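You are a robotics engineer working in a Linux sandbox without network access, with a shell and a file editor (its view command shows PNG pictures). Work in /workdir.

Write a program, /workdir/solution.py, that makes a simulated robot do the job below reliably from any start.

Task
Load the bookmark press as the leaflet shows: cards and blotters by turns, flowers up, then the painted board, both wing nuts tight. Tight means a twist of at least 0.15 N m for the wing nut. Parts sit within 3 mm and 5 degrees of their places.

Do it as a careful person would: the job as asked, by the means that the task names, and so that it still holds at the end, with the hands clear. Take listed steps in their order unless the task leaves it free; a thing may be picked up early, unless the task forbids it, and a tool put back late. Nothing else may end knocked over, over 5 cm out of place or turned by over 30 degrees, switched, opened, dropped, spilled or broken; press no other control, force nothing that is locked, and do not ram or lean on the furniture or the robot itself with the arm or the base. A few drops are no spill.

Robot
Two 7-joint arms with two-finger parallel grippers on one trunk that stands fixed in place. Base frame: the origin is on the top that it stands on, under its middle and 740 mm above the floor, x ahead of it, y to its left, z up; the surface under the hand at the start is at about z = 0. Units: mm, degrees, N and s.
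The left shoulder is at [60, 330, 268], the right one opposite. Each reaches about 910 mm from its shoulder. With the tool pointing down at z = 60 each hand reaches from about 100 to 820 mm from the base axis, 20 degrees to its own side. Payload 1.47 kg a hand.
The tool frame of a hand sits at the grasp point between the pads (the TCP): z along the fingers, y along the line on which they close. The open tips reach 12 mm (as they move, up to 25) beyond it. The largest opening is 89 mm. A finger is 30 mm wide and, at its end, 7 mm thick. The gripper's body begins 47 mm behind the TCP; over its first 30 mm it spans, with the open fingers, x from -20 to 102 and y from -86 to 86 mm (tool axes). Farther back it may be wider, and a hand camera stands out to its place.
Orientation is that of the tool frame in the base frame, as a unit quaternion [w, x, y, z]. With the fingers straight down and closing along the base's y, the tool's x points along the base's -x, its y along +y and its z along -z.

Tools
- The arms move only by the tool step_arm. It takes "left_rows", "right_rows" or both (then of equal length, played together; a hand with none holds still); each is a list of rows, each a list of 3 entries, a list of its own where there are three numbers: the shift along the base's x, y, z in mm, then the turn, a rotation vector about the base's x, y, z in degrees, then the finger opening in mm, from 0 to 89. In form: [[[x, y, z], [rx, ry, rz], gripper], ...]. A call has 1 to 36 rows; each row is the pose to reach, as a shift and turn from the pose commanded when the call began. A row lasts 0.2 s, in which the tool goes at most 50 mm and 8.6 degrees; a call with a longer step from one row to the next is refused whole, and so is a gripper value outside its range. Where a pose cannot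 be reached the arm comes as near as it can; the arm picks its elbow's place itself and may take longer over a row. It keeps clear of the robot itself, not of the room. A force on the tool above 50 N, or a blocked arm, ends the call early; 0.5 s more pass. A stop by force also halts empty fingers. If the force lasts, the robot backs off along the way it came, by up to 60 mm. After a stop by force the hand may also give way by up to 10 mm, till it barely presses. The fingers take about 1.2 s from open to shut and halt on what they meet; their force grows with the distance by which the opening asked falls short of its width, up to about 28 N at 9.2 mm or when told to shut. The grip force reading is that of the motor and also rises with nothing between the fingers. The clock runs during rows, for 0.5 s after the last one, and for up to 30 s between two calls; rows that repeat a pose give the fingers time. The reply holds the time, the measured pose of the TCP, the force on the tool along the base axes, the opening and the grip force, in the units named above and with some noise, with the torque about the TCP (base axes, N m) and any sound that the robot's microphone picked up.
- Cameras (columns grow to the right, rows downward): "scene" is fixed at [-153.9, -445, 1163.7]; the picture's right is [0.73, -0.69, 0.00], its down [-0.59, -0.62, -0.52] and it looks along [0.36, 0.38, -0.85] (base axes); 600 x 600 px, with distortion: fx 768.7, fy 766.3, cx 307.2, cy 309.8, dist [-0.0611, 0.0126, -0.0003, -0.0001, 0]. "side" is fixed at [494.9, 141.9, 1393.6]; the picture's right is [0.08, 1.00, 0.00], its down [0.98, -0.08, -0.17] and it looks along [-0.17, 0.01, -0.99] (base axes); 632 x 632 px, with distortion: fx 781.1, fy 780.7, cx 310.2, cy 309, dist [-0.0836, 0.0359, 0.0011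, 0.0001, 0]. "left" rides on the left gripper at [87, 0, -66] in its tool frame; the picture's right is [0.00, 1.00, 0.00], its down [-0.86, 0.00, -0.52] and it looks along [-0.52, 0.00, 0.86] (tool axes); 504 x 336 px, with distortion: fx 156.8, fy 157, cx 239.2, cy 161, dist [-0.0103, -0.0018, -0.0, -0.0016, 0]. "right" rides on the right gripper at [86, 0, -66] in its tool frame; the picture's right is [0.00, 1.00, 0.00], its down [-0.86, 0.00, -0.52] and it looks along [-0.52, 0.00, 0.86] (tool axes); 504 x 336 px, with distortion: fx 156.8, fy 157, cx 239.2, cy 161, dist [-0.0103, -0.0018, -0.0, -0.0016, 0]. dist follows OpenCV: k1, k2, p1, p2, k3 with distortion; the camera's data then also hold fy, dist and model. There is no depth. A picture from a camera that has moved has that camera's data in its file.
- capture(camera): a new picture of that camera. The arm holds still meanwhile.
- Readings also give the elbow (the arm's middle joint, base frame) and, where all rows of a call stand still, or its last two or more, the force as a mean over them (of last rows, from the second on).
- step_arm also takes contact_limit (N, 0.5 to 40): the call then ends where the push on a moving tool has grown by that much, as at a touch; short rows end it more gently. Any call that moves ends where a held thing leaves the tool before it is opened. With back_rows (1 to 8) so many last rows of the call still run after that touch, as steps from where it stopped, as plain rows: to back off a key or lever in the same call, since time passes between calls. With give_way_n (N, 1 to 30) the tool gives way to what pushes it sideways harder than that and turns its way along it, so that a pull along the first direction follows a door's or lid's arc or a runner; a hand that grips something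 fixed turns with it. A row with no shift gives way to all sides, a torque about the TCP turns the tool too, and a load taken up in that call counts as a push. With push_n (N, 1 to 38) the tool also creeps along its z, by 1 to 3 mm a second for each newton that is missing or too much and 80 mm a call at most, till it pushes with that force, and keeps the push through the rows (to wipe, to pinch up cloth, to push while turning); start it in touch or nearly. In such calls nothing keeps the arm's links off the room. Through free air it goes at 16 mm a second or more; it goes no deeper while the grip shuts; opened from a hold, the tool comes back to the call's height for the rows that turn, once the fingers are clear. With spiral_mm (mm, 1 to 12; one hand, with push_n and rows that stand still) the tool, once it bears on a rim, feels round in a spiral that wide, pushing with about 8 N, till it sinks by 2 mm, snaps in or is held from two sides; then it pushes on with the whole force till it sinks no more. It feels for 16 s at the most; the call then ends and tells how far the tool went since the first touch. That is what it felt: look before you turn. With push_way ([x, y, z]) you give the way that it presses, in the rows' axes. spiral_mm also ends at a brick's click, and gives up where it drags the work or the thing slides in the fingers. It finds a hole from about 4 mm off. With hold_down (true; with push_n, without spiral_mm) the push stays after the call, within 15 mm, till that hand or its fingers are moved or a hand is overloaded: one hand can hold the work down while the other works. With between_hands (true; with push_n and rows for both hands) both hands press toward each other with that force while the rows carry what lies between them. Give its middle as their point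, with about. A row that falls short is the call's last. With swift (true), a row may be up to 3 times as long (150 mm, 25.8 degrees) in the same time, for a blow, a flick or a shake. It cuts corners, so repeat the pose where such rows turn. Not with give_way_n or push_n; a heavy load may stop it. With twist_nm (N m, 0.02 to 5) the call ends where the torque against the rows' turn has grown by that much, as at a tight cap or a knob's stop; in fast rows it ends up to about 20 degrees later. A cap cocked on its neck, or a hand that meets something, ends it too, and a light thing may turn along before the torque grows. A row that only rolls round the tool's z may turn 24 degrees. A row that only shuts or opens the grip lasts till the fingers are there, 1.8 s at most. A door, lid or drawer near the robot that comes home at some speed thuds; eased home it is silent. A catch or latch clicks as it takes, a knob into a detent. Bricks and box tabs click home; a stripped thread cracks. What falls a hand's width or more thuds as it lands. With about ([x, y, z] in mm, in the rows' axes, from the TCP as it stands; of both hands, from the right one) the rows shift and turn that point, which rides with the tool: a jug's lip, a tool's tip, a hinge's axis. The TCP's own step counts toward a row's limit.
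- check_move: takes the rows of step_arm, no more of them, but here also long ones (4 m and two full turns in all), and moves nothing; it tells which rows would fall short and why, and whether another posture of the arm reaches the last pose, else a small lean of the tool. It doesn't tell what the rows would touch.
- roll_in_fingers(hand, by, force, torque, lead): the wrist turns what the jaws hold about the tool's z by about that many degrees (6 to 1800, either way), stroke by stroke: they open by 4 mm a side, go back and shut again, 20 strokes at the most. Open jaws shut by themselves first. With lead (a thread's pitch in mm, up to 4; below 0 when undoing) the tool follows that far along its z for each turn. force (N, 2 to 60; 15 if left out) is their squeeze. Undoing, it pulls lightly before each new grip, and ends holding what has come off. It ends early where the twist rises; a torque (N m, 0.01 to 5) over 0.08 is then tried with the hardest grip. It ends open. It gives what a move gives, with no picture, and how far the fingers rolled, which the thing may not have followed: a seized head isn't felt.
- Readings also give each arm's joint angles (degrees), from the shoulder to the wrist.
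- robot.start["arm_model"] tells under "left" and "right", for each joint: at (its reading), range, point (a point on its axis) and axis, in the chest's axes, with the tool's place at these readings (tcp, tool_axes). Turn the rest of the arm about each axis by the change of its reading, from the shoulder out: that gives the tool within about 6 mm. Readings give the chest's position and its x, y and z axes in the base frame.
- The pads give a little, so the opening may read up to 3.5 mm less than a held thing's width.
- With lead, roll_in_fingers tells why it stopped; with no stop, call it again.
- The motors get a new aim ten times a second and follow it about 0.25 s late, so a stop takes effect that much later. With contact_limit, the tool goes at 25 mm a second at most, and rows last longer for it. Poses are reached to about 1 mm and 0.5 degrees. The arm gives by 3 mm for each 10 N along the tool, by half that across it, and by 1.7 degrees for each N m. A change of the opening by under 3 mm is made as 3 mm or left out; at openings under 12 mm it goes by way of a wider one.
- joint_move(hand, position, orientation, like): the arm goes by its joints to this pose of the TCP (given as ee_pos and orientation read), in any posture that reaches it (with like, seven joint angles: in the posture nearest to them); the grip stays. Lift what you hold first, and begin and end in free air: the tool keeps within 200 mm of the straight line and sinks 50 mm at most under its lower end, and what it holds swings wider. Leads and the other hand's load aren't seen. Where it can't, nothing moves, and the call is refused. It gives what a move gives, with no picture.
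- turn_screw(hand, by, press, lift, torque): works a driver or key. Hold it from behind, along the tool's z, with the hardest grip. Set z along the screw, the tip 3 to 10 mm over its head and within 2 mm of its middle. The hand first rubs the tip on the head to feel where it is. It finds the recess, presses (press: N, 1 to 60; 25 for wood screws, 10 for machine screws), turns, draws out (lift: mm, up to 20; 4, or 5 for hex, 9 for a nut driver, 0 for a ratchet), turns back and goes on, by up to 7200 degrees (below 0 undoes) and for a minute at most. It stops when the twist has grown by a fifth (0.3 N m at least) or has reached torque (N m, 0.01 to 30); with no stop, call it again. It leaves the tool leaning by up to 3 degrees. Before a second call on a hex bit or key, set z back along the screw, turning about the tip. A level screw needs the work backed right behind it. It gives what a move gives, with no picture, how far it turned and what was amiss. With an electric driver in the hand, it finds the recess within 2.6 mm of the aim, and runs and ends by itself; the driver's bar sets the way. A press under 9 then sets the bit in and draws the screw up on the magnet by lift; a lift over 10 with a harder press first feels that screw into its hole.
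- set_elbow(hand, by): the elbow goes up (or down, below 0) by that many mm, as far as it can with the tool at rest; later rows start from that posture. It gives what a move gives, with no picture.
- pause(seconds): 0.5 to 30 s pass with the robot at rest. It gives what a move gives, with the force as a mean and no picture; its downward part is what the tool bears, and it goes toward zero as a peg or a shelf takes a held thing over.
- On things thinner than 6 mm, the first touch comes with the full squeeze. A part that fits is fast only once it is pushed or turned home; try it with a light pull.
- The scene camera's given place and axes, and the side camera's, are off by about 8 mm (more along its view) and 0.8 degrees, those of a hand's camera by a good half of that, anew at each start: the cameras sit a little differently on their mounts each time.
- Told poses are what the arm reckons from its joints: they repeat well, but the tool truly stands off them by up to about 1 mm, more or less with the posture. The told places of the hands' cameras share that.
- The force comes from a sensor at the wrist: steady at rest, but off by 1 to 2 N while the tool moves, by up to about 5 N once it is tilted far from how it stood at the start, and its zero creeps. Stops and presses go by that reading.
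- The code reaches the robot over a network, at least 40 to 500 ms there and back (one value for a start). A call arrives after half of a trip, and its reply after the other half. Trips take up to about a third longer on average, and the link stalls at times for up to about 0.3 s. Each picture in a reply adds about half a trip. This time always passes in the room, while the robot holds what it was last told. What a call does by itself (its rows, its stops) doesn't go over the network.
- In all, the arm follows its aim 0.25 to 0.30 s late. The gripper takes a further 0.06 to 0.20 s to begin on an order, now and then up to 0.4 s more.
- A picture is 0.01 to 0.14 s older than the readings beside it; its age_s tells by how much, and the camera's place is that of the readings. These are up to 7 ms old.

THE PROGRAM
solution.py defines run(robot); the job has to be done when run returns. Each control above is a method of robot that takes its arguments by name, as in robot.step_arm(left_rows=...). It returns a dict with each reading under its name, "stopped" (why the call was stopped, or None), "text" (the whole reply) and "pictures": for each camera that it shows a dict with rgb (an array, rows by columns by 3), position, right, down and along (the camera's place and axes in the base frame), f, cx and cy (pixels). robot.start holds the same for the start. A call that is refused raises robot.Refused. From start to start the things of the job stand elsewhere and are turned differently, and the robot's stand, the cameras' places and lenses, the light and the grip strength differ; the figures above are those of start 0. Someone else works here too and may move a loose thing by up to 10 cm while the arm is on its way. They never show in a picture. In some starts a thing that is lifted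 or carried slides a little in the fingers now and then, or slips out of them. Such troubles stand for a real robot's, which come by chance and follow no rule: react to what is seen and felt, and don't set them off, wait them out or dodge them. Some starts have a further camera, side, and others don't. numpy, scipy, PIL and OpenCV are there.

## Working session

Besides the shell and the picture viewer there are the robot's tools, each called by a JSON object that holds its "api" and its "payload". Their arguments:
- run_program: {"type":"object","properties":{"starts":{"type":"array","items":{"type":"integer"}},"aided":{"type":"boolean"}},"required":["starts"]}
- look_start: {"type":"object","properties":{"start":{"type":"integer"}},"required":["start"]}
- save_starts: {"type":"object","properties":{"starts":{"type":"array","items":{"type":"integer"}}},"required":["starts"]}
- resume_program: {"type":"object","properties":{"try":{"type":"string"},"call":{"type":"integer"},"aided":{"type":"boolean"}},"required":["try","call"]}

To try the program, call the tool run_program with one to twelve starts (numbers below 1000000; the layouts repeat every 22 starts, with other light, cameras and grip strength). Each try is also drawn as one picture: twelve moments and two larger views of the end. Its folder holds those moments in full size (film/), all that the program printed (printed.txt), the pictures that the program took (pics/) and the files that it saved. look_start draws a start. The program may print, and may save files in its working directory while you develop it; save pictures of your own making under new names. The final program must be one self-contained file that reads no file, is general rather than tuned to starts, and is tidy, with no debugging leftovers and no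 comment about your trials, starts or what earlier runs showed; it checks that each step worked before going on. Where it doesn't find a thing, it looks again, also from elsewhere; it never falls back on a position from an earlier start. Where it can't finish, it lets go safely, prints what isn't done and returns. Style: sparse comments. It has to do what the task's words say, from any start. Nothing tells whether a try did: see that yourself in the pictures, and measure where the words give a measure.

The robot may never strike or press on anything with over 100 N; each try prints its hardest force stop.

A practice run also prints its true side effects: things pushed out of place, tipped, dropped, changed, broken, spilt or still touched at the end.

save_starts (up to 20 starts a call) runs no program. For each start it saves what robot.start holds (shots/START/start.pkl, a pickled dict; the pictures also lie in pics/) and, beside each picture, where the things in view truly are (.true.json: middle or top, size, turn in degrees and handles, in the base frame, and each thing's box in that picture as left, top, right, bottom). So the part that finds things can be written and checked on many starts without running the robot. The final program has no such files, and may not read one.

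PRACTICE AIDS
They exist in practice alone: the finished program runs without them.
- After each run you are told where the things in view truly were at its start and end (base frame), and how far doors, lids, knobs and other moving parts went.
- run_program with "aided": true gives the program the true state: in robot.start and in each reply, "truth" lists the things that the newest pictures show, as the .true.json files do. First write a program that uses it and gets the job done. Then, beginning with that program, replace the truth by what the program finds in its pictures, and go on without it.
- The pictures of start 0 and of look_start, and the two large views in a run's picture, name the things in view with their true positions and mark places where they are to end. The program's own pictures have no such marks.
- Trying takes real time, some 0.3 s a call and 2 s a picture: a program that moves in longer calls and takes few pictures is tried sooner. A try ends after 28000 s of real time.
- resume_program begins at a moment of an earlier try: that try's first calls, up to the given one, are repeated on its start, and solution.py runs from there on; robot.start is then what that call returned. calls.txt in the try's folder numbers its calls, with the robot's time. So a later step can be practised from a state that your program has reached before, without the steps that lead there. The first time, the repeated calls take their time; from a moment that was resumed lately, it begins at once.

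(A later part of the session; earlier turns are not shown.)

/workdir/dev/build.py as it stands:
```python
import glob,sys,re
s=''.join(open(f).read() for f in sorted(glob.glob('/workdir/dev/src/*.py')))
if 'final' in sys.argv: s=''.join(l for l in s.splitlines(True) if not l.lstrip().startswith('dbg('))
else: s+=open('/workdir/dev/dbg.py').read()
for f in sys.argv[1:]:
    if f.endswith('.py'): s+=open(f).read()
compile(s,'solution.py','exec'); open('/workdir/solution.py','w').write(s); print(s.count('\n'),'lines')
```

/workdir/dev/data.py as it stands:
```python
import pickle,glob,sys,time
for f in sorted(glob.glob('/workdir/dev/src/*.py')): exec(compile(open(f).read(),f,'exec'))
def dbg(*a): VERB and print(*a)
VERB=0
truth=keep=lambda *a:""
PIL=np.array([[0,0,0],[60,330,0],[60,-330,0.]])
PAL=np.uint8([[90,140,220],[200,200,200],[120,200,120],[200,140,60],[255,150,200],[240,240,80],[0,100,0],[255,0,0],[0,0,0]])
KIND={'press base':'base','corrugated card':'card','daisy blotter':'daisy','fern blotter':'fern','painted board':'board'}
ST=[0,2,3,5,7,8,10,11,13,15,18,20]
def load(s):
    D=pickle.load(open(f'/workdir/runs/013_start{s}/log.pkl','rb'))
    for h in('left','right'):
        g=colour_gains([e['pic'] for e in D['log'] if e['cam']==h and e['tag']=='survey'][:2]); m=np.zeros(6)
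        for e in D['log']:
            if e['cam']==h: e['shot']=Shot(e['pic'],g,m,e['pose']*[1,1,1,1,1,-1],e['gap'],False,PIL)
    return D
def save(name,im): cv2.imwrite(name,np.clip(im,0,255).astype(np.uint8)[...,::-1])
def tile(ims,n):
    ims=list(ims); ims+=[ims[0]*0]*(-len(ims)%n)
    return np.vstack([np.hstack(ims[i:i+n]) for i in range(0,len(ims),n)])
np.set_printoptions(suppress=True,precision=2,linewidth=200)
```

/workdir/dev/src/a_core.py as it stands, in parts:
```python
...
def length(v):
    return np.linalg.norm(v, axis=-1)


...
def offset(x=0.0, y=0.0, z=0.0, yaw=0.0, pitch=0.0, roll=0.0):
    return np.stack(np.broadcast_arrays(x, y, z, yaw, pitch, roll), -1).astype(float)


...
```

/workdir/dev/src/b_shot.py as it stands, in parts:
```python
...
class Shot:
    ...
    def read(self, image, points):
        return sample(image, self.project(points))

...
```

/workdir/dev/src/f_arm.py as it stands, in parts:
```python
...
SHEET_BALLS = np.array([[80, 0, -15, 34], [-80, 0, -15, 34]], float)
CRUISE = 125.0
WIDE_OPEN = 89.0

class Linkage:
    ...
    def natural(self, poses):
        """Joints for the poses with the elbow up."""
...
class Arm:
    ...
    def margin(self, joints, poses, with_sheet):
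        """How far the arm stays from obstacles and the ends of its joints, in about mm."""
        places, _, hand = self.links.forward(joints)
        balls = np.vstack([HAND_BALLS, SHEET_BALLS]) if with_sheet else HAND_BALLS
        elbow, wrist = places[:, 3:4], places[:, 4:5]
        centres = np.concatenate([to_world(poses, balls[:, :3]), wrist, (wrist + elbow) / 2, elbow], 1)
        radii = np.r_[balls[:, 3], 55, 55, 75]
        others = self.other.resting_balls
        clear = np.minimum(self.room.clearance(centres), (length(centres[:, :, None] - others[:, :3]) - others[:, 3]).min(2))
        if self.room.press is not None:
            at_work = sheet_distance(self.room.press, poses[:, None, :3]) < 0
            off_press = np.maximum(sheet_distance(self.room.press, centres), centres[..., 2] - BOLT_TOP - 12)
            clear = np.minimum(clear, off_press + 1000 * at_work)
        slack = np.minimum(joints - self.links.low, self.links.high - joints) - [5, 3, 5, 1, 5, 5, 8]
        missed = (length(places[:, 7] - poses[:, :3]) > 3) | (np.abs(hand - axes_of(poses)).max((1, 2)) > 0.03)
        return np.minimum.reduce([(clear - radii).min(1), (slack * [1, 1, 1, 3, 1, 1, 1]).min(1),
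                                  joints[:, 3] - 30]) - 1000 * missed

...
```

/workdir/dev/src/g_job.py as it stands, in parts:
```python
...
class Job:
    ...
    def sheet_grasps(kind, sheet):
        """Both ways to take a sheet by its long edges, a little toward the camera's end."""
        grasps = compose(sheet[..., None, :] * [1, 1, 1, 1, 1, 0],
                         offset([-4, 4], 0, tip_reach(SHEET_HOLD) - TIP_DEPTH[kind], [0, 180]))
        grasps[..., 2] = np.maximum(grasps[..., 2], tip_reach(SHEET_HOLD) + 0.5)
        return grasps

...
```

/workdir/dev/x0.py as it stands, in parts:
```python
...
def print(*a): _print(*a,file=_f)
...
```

```bash
cd /workdir && cat dev/src/g_job.py
```

```text
# ---------------------------------------------------------------- the job

SHEET_OPEN, SHEET_GRIP, SHEET_HOLD = 74.0, 51.0, 2 * HALF_WIDTH
TIP_DEPTH = {"base": 12.0, "card": 9.0, "daisy": 8.0, "fern": 8.0, "board": 9.0}
SURVEY = ((310, 480, 235), (310, 250, 235), (310, 20, 235), (190, 30, 170))
WING_GRIP_HEIGHT, NUT_OPEN = 34.0, 46.0
STEEPEST_PITCH, LOWEST_PITCH = 65.0, -29.0
TIGHT = 0.25


class Job:
    def __init__(self, robot):
        self.room = Room(robot.start)
        self.arms = left, right = [Arm(robot, side, self.room) for side in ("left", "right")]
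        left.other, right.other = right, left
        self.stack = ["base"]
        self.sheets, self.nuts = {}, []
        self.surveys, self.stale = 0, True
        self.blotter_turn = None
        self.threaded = set()
        self.random = np.random.default_rng(0)

    @property
    def stack_top(self):
        return sum(THICKNESS[kind] for kind in self.stack)

    def steps(self):
        yield "finding the press and making room for the hands", self.ready_press
        yield "taking the painted board off the blotters", self.clear_blotters
        for number, kind in enumerate(ORDER, 1):
            yield f"layer {number} ({kind})", lambda number=number: self.load_layer(number)
        for name, end in (("first", -1), ("second", 1)):
            yield f"the {name} wing nut", lambda end=end: self.fasten(end)

    def persist(self, step, tries=6):
        for left in reversed(range(tries)):
            try:
                self.let_go()
                if self.stale:
                    self.survey()
                return step()
            except Trouble as trouble:
                dbg('TROUBLE', trouble)
                if not left:
                    raise
                print(f"Looking again: {trouble}.")
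                self.stale = True

    def let_go(self):
        """Puts down whatever a hand still holds."""
        for arm in self.arms:
            if arm.load and self.holds(arm):
                if arm.load == "nut":
                    arm.approach(self.nut_spots(arm, np.arange(0, 360, 45)) + offset(z=70))
                    arm.sink(20)
                else:
                    self.set_aside(arm, offset(z=TIP_DEPTH[arm.load] - tip_reach(SHEET_HOLD)))
            if arm.load or arm.asked_gap < NUT_OPEN:
                self.release(arm, max(NUT_OPEN, arm.gap + 12))

    @staticmethod
    def holds(arm):
        return arm.gap > arm.asked_gap + 1.5 if arm.load == "nut" else abs(arm.gap - SHEET_HOLD) < 2.5

    @staticmethod
    def release(arm, gap):
        arm.load = None
        arm.grip(gap)
        arm.rise(30, 15)

    # ------------------------------------------------------------ finding things

    def survey(self):
        """Looks over the whole table, each time from other places."""
        shots = []
        for arm in sorted(self.arms, key=lambda arm: -length(arm.pose[:3] - arm.rest[:3])):
            arm.park()
            arm.grip(WIDE_OPEN)
            own = []
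            for x, y, z in SURVEY:
                shifts = self.random.uniform(-1, 1, (12, 6)) * [25, 25, 15, 12, 5, 0]
                arm.approach(offset(x, arm.sign * y, z, arm.sign * -95, 22) + shifts, np.arange(12) / 20)
                own.append(arm.shoot())
            if not self.surveys:
                arm.gains[:] = colour_gains(own[1:])
            shots += own
        self.surveys += 1
        self.room.learn(shots)
        spotted = {kind: [pose for pose in spot_sheets(shots, kind, top, MAP_LOW, MAP_HIGH, 7) if self.room.on_table(pose)]
                   for kind, top in (("base", 14), ("card", 22), ("daisy", 20), ("fern", 20), ("board", 28))}
        self.find_press(spotted[self.stack[-1]])
        self.sheets = {kind: [pose for pose in spotted[kind] if sheet_distance(self.room.press, pose[None, :3]) > -15]
                       for kind in ORDER[len(self.stack) - 1:]}
        points = cells(MAP_LOW, MAP_HIGH, 2, 7)
        allowed = self.room.on_table(points)
        for pose in sum(self.sheets.values(), [self.room.press]):
            allowed &= sheet_distance(pose, points) > 8
        self.nuts = spot_nuts(shots, points, allowed, 8)
        self.stale = False
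        dbg('survey', self.sheets)

    def handiest(self, place):
        """The arms, the one with more freedom above the place first."""
        around = offset(*place[:2], 80, np.arange(0, 360, 30))
        return sorted(self.arms, key=lambda arm: np.minimum(arm.strain(around), 1.5).sum()
                      + length(place[:2] - arm.links.shoulder[:2]) / 100)

    def find_press(self, candidates):
        known = self.room.press
        if known is not None:
            candidates = sorted(candidates, key=lambda pose: length(pose[:2] - known[:2]))
        for pose in candidates[:4]:
            self.note_press(pose)
            try:
                return self.measure_press(self.handiest(pose)[0])
            except Trouble:
                self.room.press = known
        raise Trouble("the press is not to be seen")

    def note_press(self, pose):
        yaw = pose[3] if self.room.press is None else self.room.press[3] + wrap(pose[3] - self.room.press[3], 180)
        self.room.press = offset(*pose[:2], self.stack_top, yaw)

    def measure_press(self, arm, yaw=None):
        """Measures where the bolts are as this arm sees them. The first time, it also measures its camera's mount."""
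        kind, top = self.stack[-1], self.stack_top
        for _ in range(2):
            guess = self.room.press
            points = to_world(guess, grid([-104, -82, 0, 82, 104], [-30, 0, 30], [0]))
            if arm.calibrated:
                shots = arm.views(points, 2, (110, 130, 150), yaw=yaw)
            else:
                arm.mount[:] = 0
                shots = arm.views(points, 6, (105, 140), (0, 20), turning=1.5)
            for rough in spot_sheets(shots[-1:], kind, top, guess[:2] - 220, guess[:2] + 220, 3):
                if length(rough[:2] - guess[:2]) > 115:
                    continue
                pose = fit_sheet(shots, kind, rough, top, FLAT, not arm.calibrated)
                if pose is None or not bolts_show(shots, kind, pose):
                    continue
                bolts, agreeing = fit_outline(shots, kind, pose, bolt_outline, BOLT_TOP - 1 - top, PLAY, (3, 2))
                dbg('press', arm.side, pose, bolts - pose, round(agreeing, 2), arm.mount, truth(arm, 'base'))
                self.note_press(bolts if agreeing > 0.3 and kind != "base" else pose)
                if length(relative(guess, self.room.press)) < 20:
                    arm.calibrated = True
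                    return self.room.press
                break
        raise Trouble("the press is not as it should be")

    def sight_sheet(self, arm, kind, guess):
        shots = [arm.shoot()]
        found = spot_sheets(shots, kind, guess[2], guess[:2] - 220, guess[:2] + 220, 4)
        for rough in sorted(found, key=lambda pose: length(pose[:2] - guess[:2])):
            if kind == "base" or sheet_distance(self.room.press, rough[None, :3]) > -15:
                pose = fit_sheet(shots, kind, rough, THICKNESS[kind])
                if pose is not None:
                    return pose
        raise Trouble(f"the {kind} is not where it was")

    # ------------------------------------------------------------ sheets

    @staticmethod
    def sheet_grasps(kind, sheet):
        """Both ways to take a sheet by its long edges, a little toward the camera's end."""
        grasps = compose(sheet[..., None, :] * [1, 1, 1, 1, 1, 0],
                         offset([-4, 4], 0, tip_reach(SHEET_HOLD) - TIP_DEPTH[kind], [0, 180]))
        grasps[..., 2] = np.maximum(grasps[..., 2], tip_reach(SHEET_HOLD) + 0.5)
        return grasps

    def arm_for(self, kind, *sheets):
        strains = [sum(arm.strain(self.sheet_grasps(kind, sheet), True).min() for sheet in sheets)
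                   + length(sheets[0][:2] - arm.links.shoulder[:2]) / 1000 for arm in self.arms]
        return self.arms[np.argmin(strains)] if np.isfinite(min(strains)) else None

    def pick_sheet(self, arm, kind, sheet):
        """Returns where the sheet lay, turned as the hand is."""
        if arm is None:
            raise Trouble(f"the {kind} is out of reach")
        arm.grip(SHEET_OPEN)
        grasps = self.sheet_grasps(kind, sheet)
        arm.approach(grasps, above=CRUISE - grasps[0, 2])
        for _ in range(5):
            sheet = self.sight_sheet(arm, kind, sheet)
            dbg('sheet', sheet, truth(arm, kind, sheet))
            grasps = self.sheet_grasps(kind, sheet)
            misses = length(relative(grasps + offset(z=45), arm.pose))
            grasp = grasps[misses.argmin()]
            if misses.min() < 8:
                break
            if length(relative(grasp, arm.pose)[[0, 1, 3]]) < 25:
                arm.move(grasp + offset(z=45))
            else:
                arm.approach(grasps, above=45)
        else:
            raise Trouble(f"the {kind} does not lie still")
        arm.move(grasp + offset(z=22), 20)
        if arm.sink(grasp[2], 4, 4) and arm.pose[2] > grasp[2] + 2:
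            arm.rise(40)
            raise Trouble(f"something lies in the way of the fingers at the {kind}")
        arm.grip(SHEET_GRIP)
        arm.load = kind
        if self.holds(arm):
            arm.rise(25, 10)
        if not self.holds(arm):
            raise Trouble(f"the {kind} is not in the fingers")
        return offset(*sheet[:3], grasp[3])

    def sheet_in_hand(self, arm, guess=None):
        """The held sheet's pose in the hand's frame."""
        kind = arm.load
        if not self.holds(arm):
            raise Trouble(f"the {kind} slipped out")
        if guess is None:
            guess = offset(4, 0, TIP_DEPTH[kind] - tip_reach(SHEET_HOLD))
        shot = arm.shoot()
        shot.holding = False
        for shift in offset([0, 10, -10, 0, 0], pitch=[0, 0, 0, 12, -12]):
            pose = fit_sheet([shot], kind, compose(arm.pose, guess + shift), THICKNESS[kind], np.array([15, 2, 5, 1, 8, 0.2]))
            if pose is not None:
                dbg('held', relative(arm.pose, pose))
                return relative(arm.pose, pose)
        raise Trouble(f"the {kind} is askew in the fingers")

    def taken(self):
        sheets = sum(self.sheets.values(), [self.room.press])
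        return [(pose, True) for pose in sheets if pose is not None] + [(place, False) for place in self.nuts[:3]]

    def sheet_spots(self, kind, near):
        """Free places on the table for a sheet, and their costs."""
        x, y, yaw = grid(np.arange(160, 620, 20), np.arange(-600, 601, 20), np.arange(0, 180, 15)).T
        spots = offset(x, y, THICKNESS[kind], yaw)
        room = self.room.free_radius(to_world(spots, grid(np.arange(-80, 81, 20), [0], [0])), self.taken()).min(1)
        costs = length(spots[:, :2] - near[:2]) / 300 + 3 * np.exp((45 - room) / 15)
        if kind != "base":
            costs += 3 * np.exp(-sheet_distance(self.room.press, spots[:, :3]) / 100)
        order = np.argsort(costs)
        order = order[room[order] > 46][:300]
        if not len(order):
            raise Trouble(f"there is no free place for the {kind}")
        return spots[order], costs[order]

    def set_aside(self, arm, held, rate=lambda spots: 0):
        kind = arm.load
        spots, costs = self.sheet_spots(kind, arm.pose)
        costs = np.tile(costs + rate(spots), 2)
        spots = np.vstack([spots, spots + offset(yaw=180)])
        hands = compose(spots, relative(held, offset()))
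        k = arm.approach(hands, costs, above=25)
        if not self.holds(arm):
            raise Trouble(f"the {kind} slipped out")
        arm.sink(hands[k, 2] - 2, 3)
        self.release(arm, SHEET_OPEN)
        return spots[k]

    def bolt_strains(self, arm, press, end):
        """The strain of a clockwise half turn on a bolt, for each twelfth of a turn that it may begin at."""
        x, y, _ = np.moveaxis(to_world(press, [[end * HOLE_X, 0, 0]]), -1, 0)
        hands = offset(x, y, BOLT_TOP + WING_GRIP_HEIGHT - 8, np.arange(0, 360, 30))
        strain = arm.strain(hands)
        return hands, np.max([np.roll(strain, k, -1) for k in range(7)], 0)

    def press_strain(self, presses):
        laying = sum(arm.strain(self.sheet_grasps("base", presses) + offset(z=20), True).min(-1) for arm in self.arms)
        return laying + sum(np.min([self.bolt_strains(arm, presses, end)[1].min(-1) for arm in self.arms], 0)
                            for end in (-1, 1))

    def ready_press(self):
        press = self.room.press
        dbg('press strain', self.press_strain(press))
        if self.press_strain(press) > 2.2:
            arm = self.arm_for("base", press)
            self.pick_sheet(arm, "base", press)
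            self.room.bare |= sheet_distance(press, self.room.points) < 8
            self.room.press = None
            self.note_press(self.set_aside(arm, self.sheet_in_hand(arm), lambda spots: 2 * self.press_strain(spots)))
            arm.calibrated = arm.other.calibrated = False
        for arm in self.arms:
            if not arm.calibrated:
                self.measure_press(arm)

    def loose(self, kind):
        if not self.sheets[kind]:
            raise Trouble(f"no {kind} is to be seen")
        return self.sheets[kind][0]

    def clear_blotters(self):
        board = self.loose("board")
        blotters = self.sheets["daisy"][:1] + self.sheets["fern"][:1]
        if len(blotters) == 2 and min(sheet_distance(b, to_world(board, PLAIN_PARTS)).min() for b in blotters) > 30:
            return
        if board[2] > RAIL_TOP and self.room.free_radius(to_world(board, grid([-80, 80], [-42, 42], [0])), []).min() == 0:
            arm = self.arm_for("board", board)
            self.pick_sheet(arm, "board", board)
            arm.rise(CRUISE - arm.pose[2])
            self.sheets["board"] = [self.set_aside(arm, self.sheet_in_hand(arm))]
            shots = arm.views(to_world(board, PLAIN_PARTS), 1, (200,), (20,))
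            for kind in ("daisy", "fern"):
                self.sheets[kind] = spot_sheets(shots, kind, 20, board[:2] - 330, board[:2] + 330, 1) or self.sheets[kind]

    def load_layer(self, number):
        if len(self.stack) > number:
            return
        kind = ORDER[number - 1]
        sheet = self.loose(kind)
        arm = self.arm_for(kind, sheet, self.room.press + offset(z=15))
        if arm is None:
            giver = self.arm_for(kind, sheet)
            self.pick_sheet(giver, kind, sheet)
            arm = giver.other
            sheet = self.set_aside(giver, self.sheet_in_hand(giver),
                                   lambda spots: 3 * arm.strain(self.sheet_grasps(kind, spots), True).min(-1))
        lay = self.pick_sheet(arm, kind, sheet)
        self.sheets[kind].pop(0)
        flips = offset(z=THICKNESS[kind] + 25, yaw=[0, 180])
        costs = arm.strain(self.room.press + flips, True) + np.abs(wrap(self.room.press[3] + flips[:, 3] - lay[3])) / 500
        if kind == "fern" and self.blotter_turn is not None:
            costs += 0.8 * (np.abs(wrap(flips[:, 3] - lay[3] - self.blotter_turn)) > 90)
        flip = flips[costs.argmin(), 3]
        if kind == "daisy":
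            self.blotter_turn = flip - lay[3]
        self.thread_sheet(arm, flip)
        self.stack.append(kind)
        try:
            self.measure_press(arm)
        except Trouble:
            self.stack.pop()
            raise

    def thread_sheet(self, arm, flip):
        """Brings both holes of the held sheet over the bolts and lets it down on the stack."""
        kind, held = arm.load, None
        thickness = THICKNESS[kind]
        for attempt in range(5):
            press = self.measure_press(arm, self.room.press[3] + flip)
            over = offset(*press[:2], BOLT_TOP + thickness + 2, press[3] + flip)
            over[:2] += self.random.normal(0, 0.6, 2) * (attempt > 1)
            arm.approach(compose(over, offset(-4, 0, 13))[None], above=25)
            held = self.sheet_in_hand(arm, held)
            hand = compose(over, relative(held * [1, 1, 1, 1, 1, 0], offset()))
            arm.line_up(hand)
            tips = to_world(hand, grid([-PAD_HALF, PAD_HALF], [0], [-tip_reach(SHEET_HOLD)]))[:, 2].min()
            lowest = hand[2] - min(tips, over[2] - thickness) + self.stack_top + 1.5
            blocked = arm.sink(max(lowest, hand[2] - 9), 1.5)
            now = self.sheet_in_hand(arm, held)
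            sheet = compose(arm.pose, now)
            dbg('threaded', blocked, sheet - over, truth(arm, kind, sheet), truth(arm, 'base'))
            if to_world(sheet, grid([-HOLE_X, HOLE_X], [0], [-thickness]))[:, 2].max() < BOLT_TOP - 3:
                arm.sink(lowest, 4, 5)
                return self.release(arm, SHEET_OPEN)
            held = now
            arm.rise(25, 8)
        raise Trouble(f"the {kind} does not go over the bolts")
```

```bash
cd /workdir && cat dev/src/h_nuts.py dev/src/z_run.py dev/t6.py
```

```text
    # ------------------------------------------------------------ nuts

    def see_nut(self, arm, near):
        """The pose of the nut near this place, or None, and the relief round it."""
        arm.grip(WIDE_OPEN)
        shots = arm.views(np.r_[near[:2], 6] + grid([-16, 0, 16], [-16, 0, 16], [0]), 3, (70, 90, 110), (0, 20))
        relief = Relief(shots, near)
        around = relief.at(near[:2] + grid([-12, 0, 12], [-12, 0, 12]))
        floors = [z for z in (0, TRAY_FLOOR) if z in around] or [0, TRAY_FLOOR]
        nut, score = fit_nut(shots, near, 12, floors)
        dbg('nut', arm.side, near, nut, to_world(nut, NUT_MIDDLE)[0], round(score, 2), truth(arm, 'nut', near))
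        return nut if score > 0.22 else None, relief

    def find_nut(self):
        while self.nuts:
            place = self.nuts.pop(0)
            nut, relief = self.see_nut(self.handiest(place)[0], place)
            if nut is not None:
                return nut, relief
        raise Trouble("no wing nut is to be seen")

    def nut_spots(self, arm, yaws):
        """A few free places where this arm can work on a nut, each with all the yaws."""
        places = grid(np.arange(160, 600, 15), np.arange(-600, 601, 15), [0])
        room = self.room.free_radius(places, self.taken())
        places, room = places[room > 36], room[room > 36]
        strain = arm.strain(offset(places[:, :1], places[:, 1:2], WING_GRIP_HEIGHT, np.arange(0, 360, 60)))
        costs = (3 * np.minimum(strain, 1.5).mean(1) + length(places - self.room.press[:3]) / 600 + np.exp((36 - room) / 15))
        spots = []
        for k in np.argsort(costs):
            if costs[k] < costs.min() + 0.8 and all(length(places[k] - spot) > 50 for spot in spots):
                spots.append(places[k])
        if not spots:
            raise Trouble("there is no free place for the nut")
        return np.vstack([offset(*spot, yaws) for spot in spots[:12]])

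    def shift_nut(self, worker, nut, relief, daring):
        """Stands a lying nut on its hub if a hand can, else lays it where the worker will be able to."""
        hands, gaps, doubt = nut_grasps(nut, relief.at)
        stands = axes_of(compose(offset(pitch=LOWEST_PITCH), relative(hands, nut)))[:, 2, 2] > 0.9
        costs = doubt + 2.0 * ~stands + daring * self.random.random(len(hands))
        few = np.argsort(costs)[:2500]
        few = few[doubt[few] < 9]
        options = [costs[few] + arm.strain(hands[few]) + 0.5 * (arm is not worker) for arm in self.arms]
        arm = self.arms[np.argmin([option.min(initial=np.inf) for option in options])]
        k = few[arm.approach(hands[few], costs[few], above=40)]
        hand = hands[k]
        dbg('grasp', arm.side, hand, round(gaps[k]), round(doubt[k], 2), stands[k])
        arm.grip(gaps[k])
        arm.move(hand + offset(z=22), 10)
        if arm.sink(hand[2] + 4, 3) or arm.sink(hand[2] - 1.5, 1):
            arm.rise(1.5 + 0.3 * max(0, arm.push))
        arm.grip(max(0, gaps[k] - 24))
        arm.load = "nut"
        arm.rise(30, 10)
        if not self.holds(arm):
            self.release(arm, NUT_OPEN)
            return to_world(nut, NUT_MIDDLE)[0]

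        spots = self.nut_spots(worker, np.arange(0, 360, 15))
        turned = offset(yaw=spots[:, 3], pitch=LOWEST_PITCH if stands[k] else hand[4])
        laid = compose(turned, relative(hand, nut))
        tips = to_world(turned, grid([-PAD_HALF, PAD_HALF], [0], [-tip_reach(arm.gap)]))
        turned[:, :2] = spots[:, :2] - to_world(laid, NUT_MIDDLE)[:, 0, :2]
        turned[:, 2] = -tips[..., 2].min(1)
        next_yaws = bearing(axes_of(laid)[:, None, :, 2]) + [-20, 0, 20]
        costs = 0 if stands[k] else np.minimum(worker.strain(offset(spots[:, :1], spots[:, 1:2], 25, next_yaws, STEEPEST_PITCH)), 2).sum(1)
        place = arm.approach(turned, costs, above=22)
        if arm.sink(turned[place, 2] + 6, 3) or arm.sink(turned[place, 2] + 0.5, 1):
            arm.rise(0.3 * max(0, arm.push))
        self.release(arm, max(NUT_OPEN, arm.gap + 12))
        return spots[place, :3]

    def take_nut(self, arm, nut):
        """Centres a standing nut by its wing tips, then takes it by the faces of its wings."""
        yaws, turns = grid([90, 270], [-90, 90]).T
        tips = offset(*nut[:2], nut[2] + WING_GRIP_HEIGHT, nut[3] + yaws)
        faces = tips + offset(yaw=turns)
        k = arm.approach(tips, arm.strain(faces) + arm.strain((tips + faces) / 2), above=25)
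        arm.grip(NUT_OPEN + 4)
        arm.sink(tips[k, 2] - 3, 4)
        arm.grip(26)
        centred = arm.pose
        if abs(arm.gap - 2 * WING[:, 0].max()) > 2.5:
            raise Trouble("the nut does not stand between the fingers")
        arm.grip(NUT_OPEN + 4)
        arm.move(np.r_[centred[:2], faces[k, 2:]] + offset(z=8))
        arm.line_up(np.r_[centred[:2], faces[k, 2:]])
        arm.grip(0)
        arm.load = "nut"
        held = relative(arm.pose, np.r_[centred[:2], nut[2], arm.pose[3:]])
        dbg('taken', held, truth(arm, 'nut', nut))
        arm.rise(30, 10)
        return held

    @staticmethod
    def on_wings(arm):
        return abs(arm.gap - 2 * WING_HALF) < 1.5

    def stroke_starts(self, arm, end):
        return self.bolt_strains(arm, self.room.press, end)

    def start_nut(self, arm, end, held):
        """Sets the held nut on the bolt's tip."""
        hands, strains = self.stroke_starts(arm, end)
        self.measure_press(arm, hands[strains.argmin(), 3])
        hands, strains = self.stroke_starts(arm, end)
        hands[:, 2] = BOLT_TOP
        hands = compose(hands, relative(held, offset()))
        hand = hands[arm.approach(hands, 3 * strains, above=20)]
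        if not self.on_wings(arm):
            raise Trouble("the nut slipped")
        self.threaded.add(end)
        arm.line_up(hand + offset(z=3))
        touched = arm.sink(hand[2] - 6, 1)
        dbg('on bolt', touched, arm.pose - hand, truth(arm, 'nut', hand))
        if not touched:
            arm.rise(30)
            raise Trouble("the nut missed the bolt")
        return hand + offset(z=-2)

    def turn_nut(self, arm, by, push, step, **options):
        poses = between([arm.pose, arm.pose + offset(yaw=-by)], 1, step)
        rows = [[[0, 0, 0], [0, 0, yaw], 0] for yaw in np.r_[0, poses[:, 3] - arm.pose[3], -by].tolist()]
        return arm.play(rows, push_n=push, **options)

    def regrip(self, arm, start, push):
        """Lets go of the wings and takes them again half a turn back."""
        arm.play([[[0, 0, 0.35 * push + 1], [0, 0, 0], NUT_OPEN]] * 5)
        back = (start[3] - arm.pose[3] + 90) % 360 - 90
        arm.play([[[0, 0, 0], [0, 0, yaw], NUT_OPEN] for yaw in np.linspace(0, back, 10)[1:].tolist()])
        for above in (1.5, 4):
            arm.asked_gap = 16
            arm.move(start + offset(z=above))
            arm.grip(0)
            if self.on_wings(arm):
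                return
        raise Trouble("the nut is not on the bolt")

    def screw_down(self, arm, start):
        """Turns the nut down by half turns, pressing so that the loose press doesn't turn along."""
        idle, strokes, seated = arm.twist, 0, False
        for _ in range(80):
            left = 180 - ((start[3] - arm.pose[3] + 90) % 360 - 90)
            push = 5 if strokes < 2 else 10
            if left < 7:
                if seated:
                    self.turn_nut(arm, 0, push, 1)
                strokes += 1
                if strokes > 22:
                    break
                self.regrip(arm, start + offset(z=-min(6, strokes / 2)), push)
            elif not seated:
                seated = self.turn_nut(arm, left, push, 22, twist_nm=0.08)
                dbg('stroke', strokes, truth(arm, 'nut', start), truth(arm, 'board'))
            else:
                self.turn_nut(arm, min(left, 8), 32, 3)
                dbg('tighten', arm.twist - idle, truth(arm, 'nut', start), truth(arm, 'board'))
                if arm.twist - idle >= TIGHT:
                    arm.play([[[0, 0, 0], [0, 0, 0], 0]] * 8, push_n=2)
                    return self.release(arm, NUT_OPEN)
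        raise Trouble("the nut does not get tight")

    def fasten(self, end):
        nut, relief = self.find_nut()
        arm = min(self.arms, key=lambda arm: self.stroke_starts(arm, end)[1].min()
                  + length(nut[:2] - arm.links.shoulder[:2]) / 1000)
        for attempt in range(8):
            place = self.shift_nut(arm, nut, relief, 0.5 * max(0, attempt - 1)) if nut[5] else nut[:3]
            nut, relief = self.see_nut(arm, place)
            if nut is None:
                raise Trouble("the nut is not where it should be")
            if nut[5] == 0:
                return self.screw_down(arm, self.start_nut(arm, end, self.take_nut(arm, nut)))
        raise Trouble("the nut does not stand up")


def run(robot):
    job = Job(robot)
    steps = list(job.steps())
    try:
        while steps:
            dbg('STEP', steps[0][0])
            job.persist(steps[0][1])
            steps.pop(0)
        print("The press is loaded and both wing nuts are tight.")
    except (Trouble, robot.Refused) as trouble:
        print(f"Stopped: {trouble}. Not done: {', '.join(name for name, _ in steps)}.")
    for finish in (job.let_go, job.arms[0].park, job.arms[1].park):
        try:
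            finish()
        except (Trouble, robot.Refused) as trouble:
            print(f"Could not clear a hand: {trouble}.")
exec(open('dev/data.py').read())
import json
class R: pass
for s in range(22):
    r=R(); r.start=pickle.load(open(f'shots/{s}/start.pkl','rb')); j=Job(r); th={}
    for f in glob.glob(f'shots/{s}/pics/*.true.json'):
        for t in json.load(open(f))['things']: th[(t['name'],tuple(t['centre']))]=t
    T=list(th.values()); get=lambda n:[t for t in T if n in t['name'] and 'tray' not in t['name']]
    L=get('leaflet')[0]['centre']; j.room.leaflet_foot=L[0]-96;j.room.leaflet_middle=L[1];j.room.leaflet_half=220
    if L[1]<0: j.room.wall=-890
    b=get('base')[0]; j.room.press=P=offset(*b['centre'][:2],14,b['yaw'])
    o=[s,'press',[round(float(a.strain(j.sheet_grasps('base',P),True).min()),1) for a in j.arms],[[round(float(j.bolt_strains(a,P,e)[1].min()),1) for a in j.arms] for e in(-1,1)]]
    for n in('card','daisy','fern','board'):
        o.append(n[0]+':'+''.join((lambda a:a.side[0] if a else '-')(j.arm_for(n,offset(*t['centre'],t['yaw']))) for t in get(n)))
    for t in get('nut'):
        nut=resting_nuts(offset(*t['centre'][:2],0,t['yaw'],0,113)[None])[0]; t0=time.time()
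        H,G,D=nut_grasps(nut,lambda p:0*p[...,0]); few=np.argsort(D)[:2500]
        c=np.array([D[few]+a.strain(H[few]) for a in j.arms]); i,k=np.unravel_index(c.argmin(),c.shape);k=few[k]
        o.append(('lr'[i],round(float(c.min()),1),int(wrap(H[k,3]-nut[3])),int(H[k,4]),int(H[k,5]),int(G[k])))
    print(*o)
print(time.time()-t0,[a.rest_joints for a in j.arms])
st=axes_of(compose(offset(pitch=LOWEST_PITCH), relative(H, nut)))[:, 2, 2] > 0.9
for k in np.where(st)[0][np.argsort(D[st])][:8]: print(D[k].round(2),wrap(H[k,3]-nut[3]).round(),H[k,4:],to_local(H[k],to_world(nut,[[0,0,15.6]]))-[15.5,0,-24.4])
```

```bash
cd /workdir && python - <<'E'
s=open('dev/data.py').read()
s=s.replace("for f in sorted(glob.glob('/workdir/dev/src/*.py')): exec(compile(open(f).read(),f,'exec'))","open('/tmp/all.py','w').write(''.join(open(f).read() for f in sorted(glob.glob('/workdir/dev/src/*.py')))); exec(compile(open('/tmp/all.py').read(),'/tmp/all.py','exec'))")
open('dev/data.py','w').write(s)
E
python dev/t6.py
```

```text
0 press [0.0, 0.0] [[0.0, 0.0], [0.0, 0.0]] c:-ll d:r f:r b:r ('l', 0.0, 90, 0, 0, 44) ('l', 0.0, -90, 0, 0, 44)
1 press [0.0, 0.0] [[0.0, 0.0], [0.0, 0.0]] c:-ll d:r f:r b:r ('r', 0.0, -90, 0, 0, 44) ('l', 0.0, 90, -12, 0, 44)
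2 press [0.0, 0.0] [[0.0, 0.0], [0.0, 0.0]] c:lll d:r f:r b:r ('l', 0.0, -90, 0, 0, 44) ('l', 0.5, 90, 45, 0, 44)
3 press [0.0, 0.0] [[0.0, 0.0], [0.1, 0.0]] c:lll d:r f:r b:r ('l', 0.0, -90, 0, 0, 44) ('l', 0.0, 90, -12, 0, 44)
4 press [0.6, 0.6] [[0.7, 0.7], [0.0, 0.0]] c:rll d:r f:r b:r ('l', 0.0, -90, 0, 0, 44) ('l', 0.0, -89, 0, 0, 44)
5 press [inf, 0.0] [[inf, 0.6], [0.5, 0.0]] c:-ll d:r f:r b:r ('l', 0.3, 90, 0, 0, 44) ('l', 0.1, -90, 0, 0, 44)
6 press [inf, 0.6] [[inf, inf], [inf, 0.4]] c:lll d:r f:r b:r ('l', 0.0, 90, 0, 0, 44) ('l', 0.1, -90, 0, 0, 44)
7 press [0.0, 0.0] [[0.5, 0.0], [0.0, 0.0]] c:lll d:r f:r b:r ('r', 0.2, 90, -12, 0, 44) ('l', 0.0, -90, 0, 0, 44)
8 press [inf, 0.0] [[0.1, 0.0], [inf, 0.2]] c:lll d:r f:r b:r ('l', 0.0, 90, 0, 0, 44) ('l', 0.0, 90, -12, 0, 44)
9 press [0.0, 0.5] [[0.2, inf], [0.0, 0.0]] c:lll d:r f:r b:r ('l', 0.3, 90, -12, 0, 44) ('r', 0.2, -90, -25, 0, 44)
10 press [0.1, 0.0] [[0.1, 0.1], [0.0, 0.0]] c:-ll d:r f:r b:r ('l', 0.0, -90, 0, 0, 44) ('l', 0.2, 90, -12, 0, 44)
11 press [0.2, 0.0] [[inf, 0.1], [0.0, 0.0]] c:lll d:r f:r b:r ('l', 0.0, -89, 0, 0, 44) ('l', 0.3, -90, 65, 0, 44)
12 press [0.0, 0.0] [[0.0, 0.0], [0.2, 0.0]] c:lll d:r f:r b:r ('r', 0.6, -90, 0, 0, 44) ('l', 0.2, 90, 0, 0, 44)
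13 press [0.0, 0.0] [[0.1, 0.7], [0.0, 0.0]] c:rll d:r f:r b:r ('l', 0.1, 90, -12, 0, 44) ('r', 0.0, 90, -12, 0, 44)
14 press [inf, 0.0] [[inf, 0.6], [0.1, 0.0]] c:lll d:r f:r b:l ('l', 0.3, -89, -25, 0, 44) ('l', 0.0, 90, -12, 0, 44)
15 press [0.1, 0.2] [[0.1, 0.1], [0.0, 0.0]] c:rll d:r f:r b:r ('l', 2.6, 15, 45, 10, 31) ('r', 0.0, 90, 0, 0, 44)
16 press [0.0, 0.0] [[0.0, 0.0], [0.0, 0.0]] c:-ll d:r f:r b:r ('l', 0.2, -90, 0, 0, 44) ('r', 0.1, -90, -25, 0, 44)
17 press [0.1, 0.0] [[inf, 0.3], [0.0, 0.0]] c:-ll d:r f:r b:r ('l', 0.0, -90, 0, 0, 44) ('l', 0.0, 90, 0, 0, 44)
18 press [0.0, 0.0] [[0.0, 0.0], [0.0, 0.0]] c:lll d:r f:r b:r ('r', 0.2, -90, -25, 0, 44) ('r', 0.0, 90, -12, 0, 44)
19 press [0.3, 0.2] [[0.2, 0.2], [0.0, 0.0]] c:-ll d:r f:r b:r ('r', 0.0, 90, 0, 0, 44) ('l', 0.7, 90, 0, 0, 44)
20 press [0.0, 0.0] [[0.0, 0.0], [0.0, 0.0]] c:rll d:r f:r b:r ('l', 0.8, 90, 65, 0, 44) ('l', 2.4, 75, 45, 0, 44)
21 press [0.0, 0.0] [[0.0, inf], [0.0, 0.0]] c:lll d:r f:r b:r ('l', 0.0, 90, 0, 0, 44) ('l', 0.0, 90, -12, 0, 44)
0.35443782806396484 [array([-34.77, -39.02,  -0.01, 149.46,  -0.01,  69.57,  25.23]), array([-34.84, -38.97,  -0.  , 149.43,  -0.01,  69.54,  25.16])]
0.13 -90.0 [65.  0.] [[0.08 0.   4.35]]
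0.4 -90.0 [65.  0.] [[0.92 0.   6.16]]
0.53 -90.0 [65.  0.] [[ 1.77 -0.    7.97]]
1.16 -90.0 [65.  0.] [[ 3.46  0.   11.6 ]]
1.35 -105.0 [65.  0.] [[-0.01  0.69  4.15]]
1.35 -75.0 [65.  0.] [[-0.01 -0.69  4.15]]
1.42 -90.0 [65.  0.] [[2.61 0.   9.79]]
1.76 -105.0 [65.  0.] [[0.84 0.69 5.97]]
```

View /workdir/start0/pics/000_scene.png

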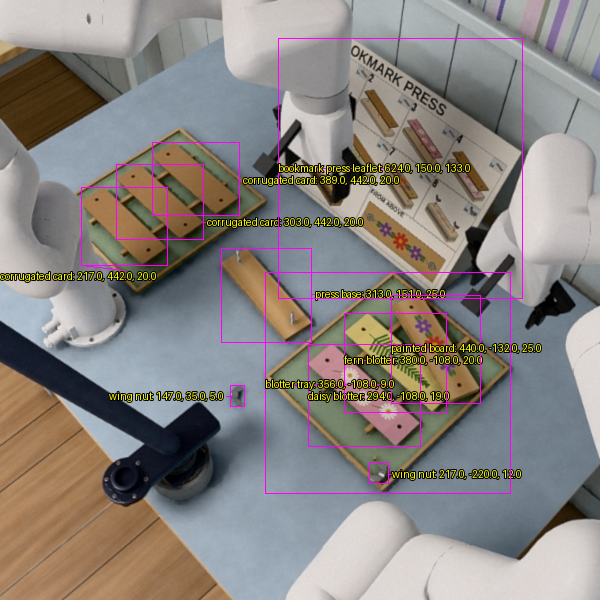

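```bash
cd /workdir && cat > dev/t7.py <<'E'
exec(open('dev/data.py').read())
import json
class R: pass
for s in range(22):
    r=R(); r.start=pickle.load(open(f'shots/{s}/start.pkl','rb')); j=Job(r); th={}
    for f in glob.glob(f'shots/{s}/pics/*.true.json'):
        for t in json.load(open(f))['things']: th[(t['name'],tuple(t['centre']))]=t
    T=list(th.values()); get=lambda n:[t for t in T if n in t['name'] and 'tray' not in t['name']]
    L=get('leaflet')[0]['centre']; j.room.leaflet_foot=L[0]-96;j.room.leaflet_middle=L[1];j.room.leaflet_half=220
    a=j.arms[0]
    t=min(get('card'),key=lambda t:np.hypot(t['centre'][0]-60,t['centre'][1]-330)); g=j.sheet_grasps('card',offset(*t['centre'],t['yaw'])); q=a.links.natural(g)
    print(s,t['centre'],t['yaw'],length(g[:,:2]-[60,330]),a.margin(q,g,True),q[:,3],q[:,1],q[:,5])
print(a.links.low,a.links.high)
E
python dev/t7.py; cat dev/t_self.py | head -50
```

```text
0 [217.0, 442.0, 20.0] -90.0 [195.21 190.56] [-11.57 -14.33] [183.86 184.78] [-32.3  -34.14] [28.45 29.37]
1 [222.0, 461.0, 20.0] -102.0 [211.46 205.25] [-1.75 -5.47] [180.58 181.82] [-26.47 -28.54] [25.88 26.71]
2 [242.0, 450.0, 20.0] -100.0 [220.77 215.27] [3.59 0.38] [178.8  179.87] [-23.83 -25.46] [25.03 25.59]
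3 [242.0, 462.0, 20.0] -78.0 [226.48 223.23] [6.98 5.01] [177.67 178.33] [-22.13 -23.07] [24.47 24.75]
4 [241.0, 348.0, 20.0] -77.0 [181.43 182.45] [-19.87 -19.21] [186.62 186.4 ] [-38.31 -37.81] [31.69 31.4 ]
5 [210.0, 468.0, 20.0] -95.0 [206.8  200.89] [-4.54 -8.01] [181.51 182.67] [-28.15 -30.18] [26.64 27.51]
6 [242.0, 451.0, 20.0] -87.0 [220.62 216.54] [3.44 1.1 ] [178.85 179.63] [-23.85 -25.04] [24.99 25.4 ]
7 [130.0, 530.0, 20.0] -91.0 [215.7 208.1] [ 0.67 -3.79] [179.78 181.26] [-25.18 -27.57] [25.41 26.32]
8 [231.0, 544.0, 20.0] -102.0 [277.51 270.36] [36.35 13.96] [167.88 169.26] [-10.61 -12.03] [22.73 22.77]
9 [201.0, 101.0, 20.0] -77.0 [265.14 272.72] [ 5.9  33.47] [170.28 168.84] [-13.06 -11.53] [22.77 22.69]
10 [217.0, 453.0, 20.0] -87.0 [201.77 197.17] [ -7.57 -10.38] [182.52 183.46] [-29.85 -31.59] [27.33 28.13]
11 [256.0, 456.0, 20.0] -83.0 [234.77 231.3 ] [11.79  9.71] [176.07 176.76] [-19.93 -20.86] [23.85 24.08]
12 [234.0, 470.0, 20.0] -111.0 [226.8  219.88] [7.15 3.1 ] [177.62 178.97] [-22.07 -24.03] [24.45 25.06]
13 [200.0, 171.0, 20.0] -88.0 [208.77 214.96] [-3.35  0.3 ] [181.12 179.9 ] [-27.44 -25.48] [26.32 25.58]
14 [203.0, 513.0, 20.0] -97.0 [235.68 228.83] [12.22  8.27] [175.93 177.24] [-19.84 -21.61] [23.92 24.38]
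15 [196.0, 136.0, 20.0] -95.0 [233.87 240.  ] [11.1  14.64] [176.3  175.12] [-20.31 -18.77] [24.01 23.65]
16 [241.0, 390.0, 20.0] -83.0 [191.51 189.94] [-13.74 -14.63] [184.58 184.88] [-33.8  -34.41] [29.22 29.53]
17 [203.0, 485.0, 20.0] -96.0 [214.11 207.69] [-0.33 -4.07] [180.11 181.36] [-25.78 -27.82] [25.68 26.47]
18 [186.0, 107.0, 20.0] -84.0 [252.47 259.81] [10.85 26.21] [172.67 171.26] [-15.77 -14.17] [23.1 22.9]
19 [204.0, 472.0, 20.0] -90.0 [205.07 199.45] [-5.65 -8.91] [181.88 182.97] [-28.65 -30.59] [26.77 27.62]
20 [223.0, 298.0, 20.0] -87.0 [165.18 167.13] [-30.15 -28.95] [190.05 189.65] [-47.49 -46.29] [37.44 36.65]
21 [225.0, 478.0, 20.0] -91.0 [224.39 218.95] [5.74 2.52] [178.09 179.16] [-22.75 -24.34] [24.67 25.18]
[-175. -116. -175.   -3. -175.  -95. -175.] [175. 118. 175. 181. 175. 178. 175.]
import pickle,glob,re,collections
exec(open('dev/src/a_core.py').read()); exec(open('dev/src/b_kin.py').read())
D=[e for f in glob.glob('runs/016_*/log.pkl') for e in pickle.load(open(f,'rb'))]
C=collections.Counter(re.sub(r'-?[\d.]+(, )?','',(e[4] or 'ok').split(':',1)[-1].split(';')[0]) for e in D)
for k,v in C.most_common(12): print(v,k)
print([e[4] for e in D if e[4]][:3])
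st=pickle.load(open('shots/0/start.pkl','rb'))
L={h:Linkage(st['arm_model'][h],np.array(st['chest position'])) for h in('left','right')}
R=[]
for h,own,P,g,txt,q,a in D:
    row=int(re.search(r'\d+',txt).group()) if txt else 35
    if row<5: continue
    why=(txt or ':ok').split(':',1)[-1].split(';')[0][:40]
    p=P[row-2]; sg=1 if h=='left' else -1
    c=np.array([60,sg*330]) if own else np.zeros(2)
    q=np.array([q]); 
    for u,v in zip([a]+list(P[:4]),list(P[:4])+[p]):
        for t in np.linspace(0,1,8)[1:]: q,_=L[h].follow(q,(u+(v-u)*t)[None],2)
    R.append((own,int(p[4]),int(abs(wrap(p[3]+180-bearing(c-p[:2])))),int(g),int(np.linalg.norm(p[:2]-c)),why,q[0].round().astype(int).tolist(),h,p))
pickle.dump(R,open('dev/self.pkl','wb'))
for own in(True,False):
  for pitch in(-25,0,25,45,60):
    print('own' if own else 'post',pitch,' '.join(f"{r[2]}/{r[3]}:{r[4]}{'j'+re.search(r'[0-9]',r[5]).group() if 'joint' in r[5] else ''}" for r in sorted([r for r in R if r[0]==own and r[1]==pitch],key=lambda r:r[2])[::3]))
```

```bash
cd /workdir && python - <<'E'
import pickle,numpy as np
np.set_printoptions(suppress=True,precision=0,linewidth=200)
R=pickle.load(open('dev/self.pkl','rb'))
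for r in sorted([r for r in R if r[0] and r[1]==0],key=lambda r:r[2])[::3]: print(r)
E
ls runs | tr '\n' ' '; grep -l . runs/01[0-2]*/printed.txt | head
```

```text
(True, 0, 0, 80, 210, " the arm would meet the robot's body", [61, -24, -8, 181, -9, 23, -174], 'right', array([ 176., -155.,   25.,  416.,    0.,    0.]))
(True, 0, 7, 46, 203, " the arm would meet the robot's body", [-47, -41, 66, 177, 64, 42, 133], 'left', array([263., 347.,  25., 357.,   0.,   0.]))
(True, 0, 10, 20, 234, " the arm would meet the robot's body", [11, -20, -38, 175, -31, 24, -150], 'right', array([ 284., -397.,   25.,  333.,    0.,    0.]))
(True, 0, 13, 20, 222, " the arm would meet the robot's body", [70, -20, 0, 179, 0, 22, -167], 'right', array([ 137., -122.,   25.,  416.,    0.,    0.]))
(True, 0, 24, 20, 198, ' joint 4, 7 at its end (1 is at the shou', [14, -59, 78, 177, 76, 60, 111], 'right', array([ 152., -155.,   25.,   86.,    0.,    0.]))
(True, 0, 26, 46, 197, ' joint 4, 7 at its end (1 is at the shou', [-23, -48, 71, 178, 69, 49, 112], 'left', array([245., 259.,  25., 313.,   0.,   0.]))
(True, 0, 34, 20, 180, " the arm would meet the robot's body", [3, -35, -25, 186, -29, 30, -130], 'right', array([ 239., -353.,   25.,  318.,    0.,    0.]))
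(True, 0, 38, 46, 180, " the arm would meet the robot's body", [-11, -36, -30, 186, -35, 31, -123], 'left', array([225., 402.,  25.,  62.,   0.,   0.]))
(True, 0, 43, 20, 197, " the arm would meet the robot's body", [-30, -40, 62, 179, 61, 40, 100], 'right', array([ 256., -303.,   25.,   52.,    0.,    0.]))
(True, 0, 49, 20, 173, ' joint 4 at its end (1 is at the shoulde', [18, -38, -13, 188, -17, 30, -122], 'left', array([229., 289.,  25.,  36.,   0.,   0.]))
(True, 0, 58, 80, 180, " the arm would meet the robot's body", [25, -35, -7, 187, -8, 28, -117], 'right', array([ 227., -262.,   25.,  324.,    0.,    0.]))
(True, 0, 61, 46, 179, " the arm would meet the robot's body", [-22, -36, -25, 186, -30, 30, -103], 'right', array([ 212., -426.,   25.,  266.,    0.,    0.]))
(True, 0, 72, 46, 180, " the arm would meet the robot's body", [28, -35, -1, 187, -1, 28, -107], 'right', array([ 220., -247.,   25.,  314.,    0.,    0.]))
(True, 0, 74, 46, 173, ' joint 4 at its end (1 is at the shoulde', [-20, -38, -22, 188, -26, 31, -92], 'left', array([214., 412.,  25., 103.,   0.,   0.]))
(True, 0, 82, 46, 179, " the arm would meet the robot's body", [29, -35, 2, 187, 2, 28, -99], 'left', array([216., 241.,  25.,  52.,   0.,   0.]))
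(True, 0, 97, 46, 180, " the arm would meet the robot's body", [54, -35, 19, 186, 22, 29, -95], 'right', array([ 146., -172.,   25.,  324.,    0.,    0.]))
(True, 0, 102, 80, 180, " the arm would meet the robot's body", [48, -35, 18, 187, 21, 29, -89], 'right', array([ 164., -183.,   25.,  312.,    0.,    0.]))
(True, 0, 104, 20, 174, ' joint 4 at its end (1 is at the shoulde', [57, -38, 21, 188, 25, 31, -88], 'left', array([135., 173.,  25.,  40.,   0.,   0.]))
(True, 0, 106, 46, 180, " the arm would meet the robot's body", [23, -43, 57, 183, 59, 42, 41], 'right', array([ 170., -187.,   25.,  159.,    0.,    0.]))
(True, 0, 111, 80, 180, " the arm would meet the robot's body", [53, -35, 22, 186, 26, 30, -82], 'left', array([146., 172.,  25.,  50.,   0.,   0.]))
(True, 0, 115, 20, 180, " the arm would meet the robot's body", [-30, -35, -13, 187, -16, 28, -56], 'right', array([ 207., -434.,   25.,  209.,    0.,    0.]))
(True, 0, 120, 46, 180, " the arm would meet the robot's body", [-27, -35, 22, 186, 26, 30, 45], 'left', array([231., 386.,  25., 257.,   0.,   0.]))
(True, 0, 124, 46, 180, " the arm would meet the robot's body", [35, -35, 18, 187, 21, 29, -66], 'left', array([193., 208.,  25.,  82.,   0.,   0.]))
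(True, 0, 126, 46, 180, " the arm would meet the robot's body", [-9, -36, 34, 185, 38, 32, 32], 'right', array([ 239., -310.,   25.,  133.,    0.,    0.]))
(True, 0, 128, 46, 174, ' joint 4 at its end (1 is at the shoulde', [38, -44, 52, 185, 57, 41, 22], 'left', array([140., 175.,  25., 169.,   0.,   0.]))
(True, 0, 130, 46, 174, ' joint 4 at its end (1 is at the shoulde', [28, -43, 49, 185, 53, 39, 21], 'left', array([171., 196.,  25., 179.,   0.,   0.]))
(True, 0, 137, 46, 180, " the arm would meet the robot's body", [4, -37, 38, 185, 42, 33, 19], 'right', array([ 227., -263.,   25.,  159.,    0.,    0.]))
(True, 0, 142, 20, 180, " the arm would meet the robot's body", [36, -40, 50, 184, 53, 38, 8], 'right', array([ 147., -173.,   25.,  204.,    0.,    0.]))
(True, 0, 147, 80, 180, " the arm would meet the robot's body", [9, -37, 35, 185, 40, 33, 11], 'left', array([223., 253.,  25., 188.,   0.,   0.]))
(True, 0, 154, 20, 180, " the arm would meet the robot's body", [13, -37, 35, 185, 39, 32, 5], 'left', array([218., 244.,  25., 177.,   0.,   0.]))
(True, 0, 163, 46, 174, ' joint 4 at its end (1 is at the shoulde', [1, -38, 24, 187, 29, 32, 2], 'left', array([231., 300.,  25., 186.,   0.,   0.]))
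(True, 0, 168, 80, 173, ' joint 4 at its end (1 is at the shoulde', [-11, -38, 16, 188, 19, 30, 2], 'left', array([233., 346.,  25., 197.,   0.,   0.]))
(True, 0, 171, 20, 174, ' joint 4 at its end (1 is at the shoulde', [41, -40, 40, 186, 45, 36, -16], 'left', array([151., 181.,  25., 130.,   0.,   0.]))
(True, 0, 175, 20, 180, " the arm would meet the robot's body", [35, -37, 36, 185, 40, 33, -26], 'right', array([ 172., -189.,   25.,  236.,    0.,    0.]))
(True, 0, 179, 46, 173, ' joint 4 at its end (1 is at the shoulde', [-21, -38, 7, 188, 9, 30, -5], 'left', array([225., 386.,  25., 198.,   0.,   0.]))
003_start1 005_start1 006_start1 007_start1 008_start1 009_start1 010_start1 011_start1 012_start1 013_start0 013_start10 013_start11 013_start13 013_start15 013_start18 013_start2 013_start20 013_start3 013_start5 013_start7 013_start8 014_start1 015_start1 016_start0 016_start15 016_start20 016_start5 
```

```bash
cd /workdir && python - <<'E'
p='dev/src/f_arm.py'; s=open(p).read()
s=s.replace("""self.links.high - joints) - [5, 3, 5, 1, 5, 5, 8]""","""self.links.high - joints) - JOINT_RESERVE""")
s=s.replace("""CRUISE = 125.0
""","""# the elbow may seem to pass its end, since the robot then swings it aside
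JOINT_RESERVE = np.array([5, 3, 5, -5, 5, 5, 8])
CRUISE = 125.0
""")
open(p,'w').write(s)
E
python dev/build.py
```

```text
1405 lines
```

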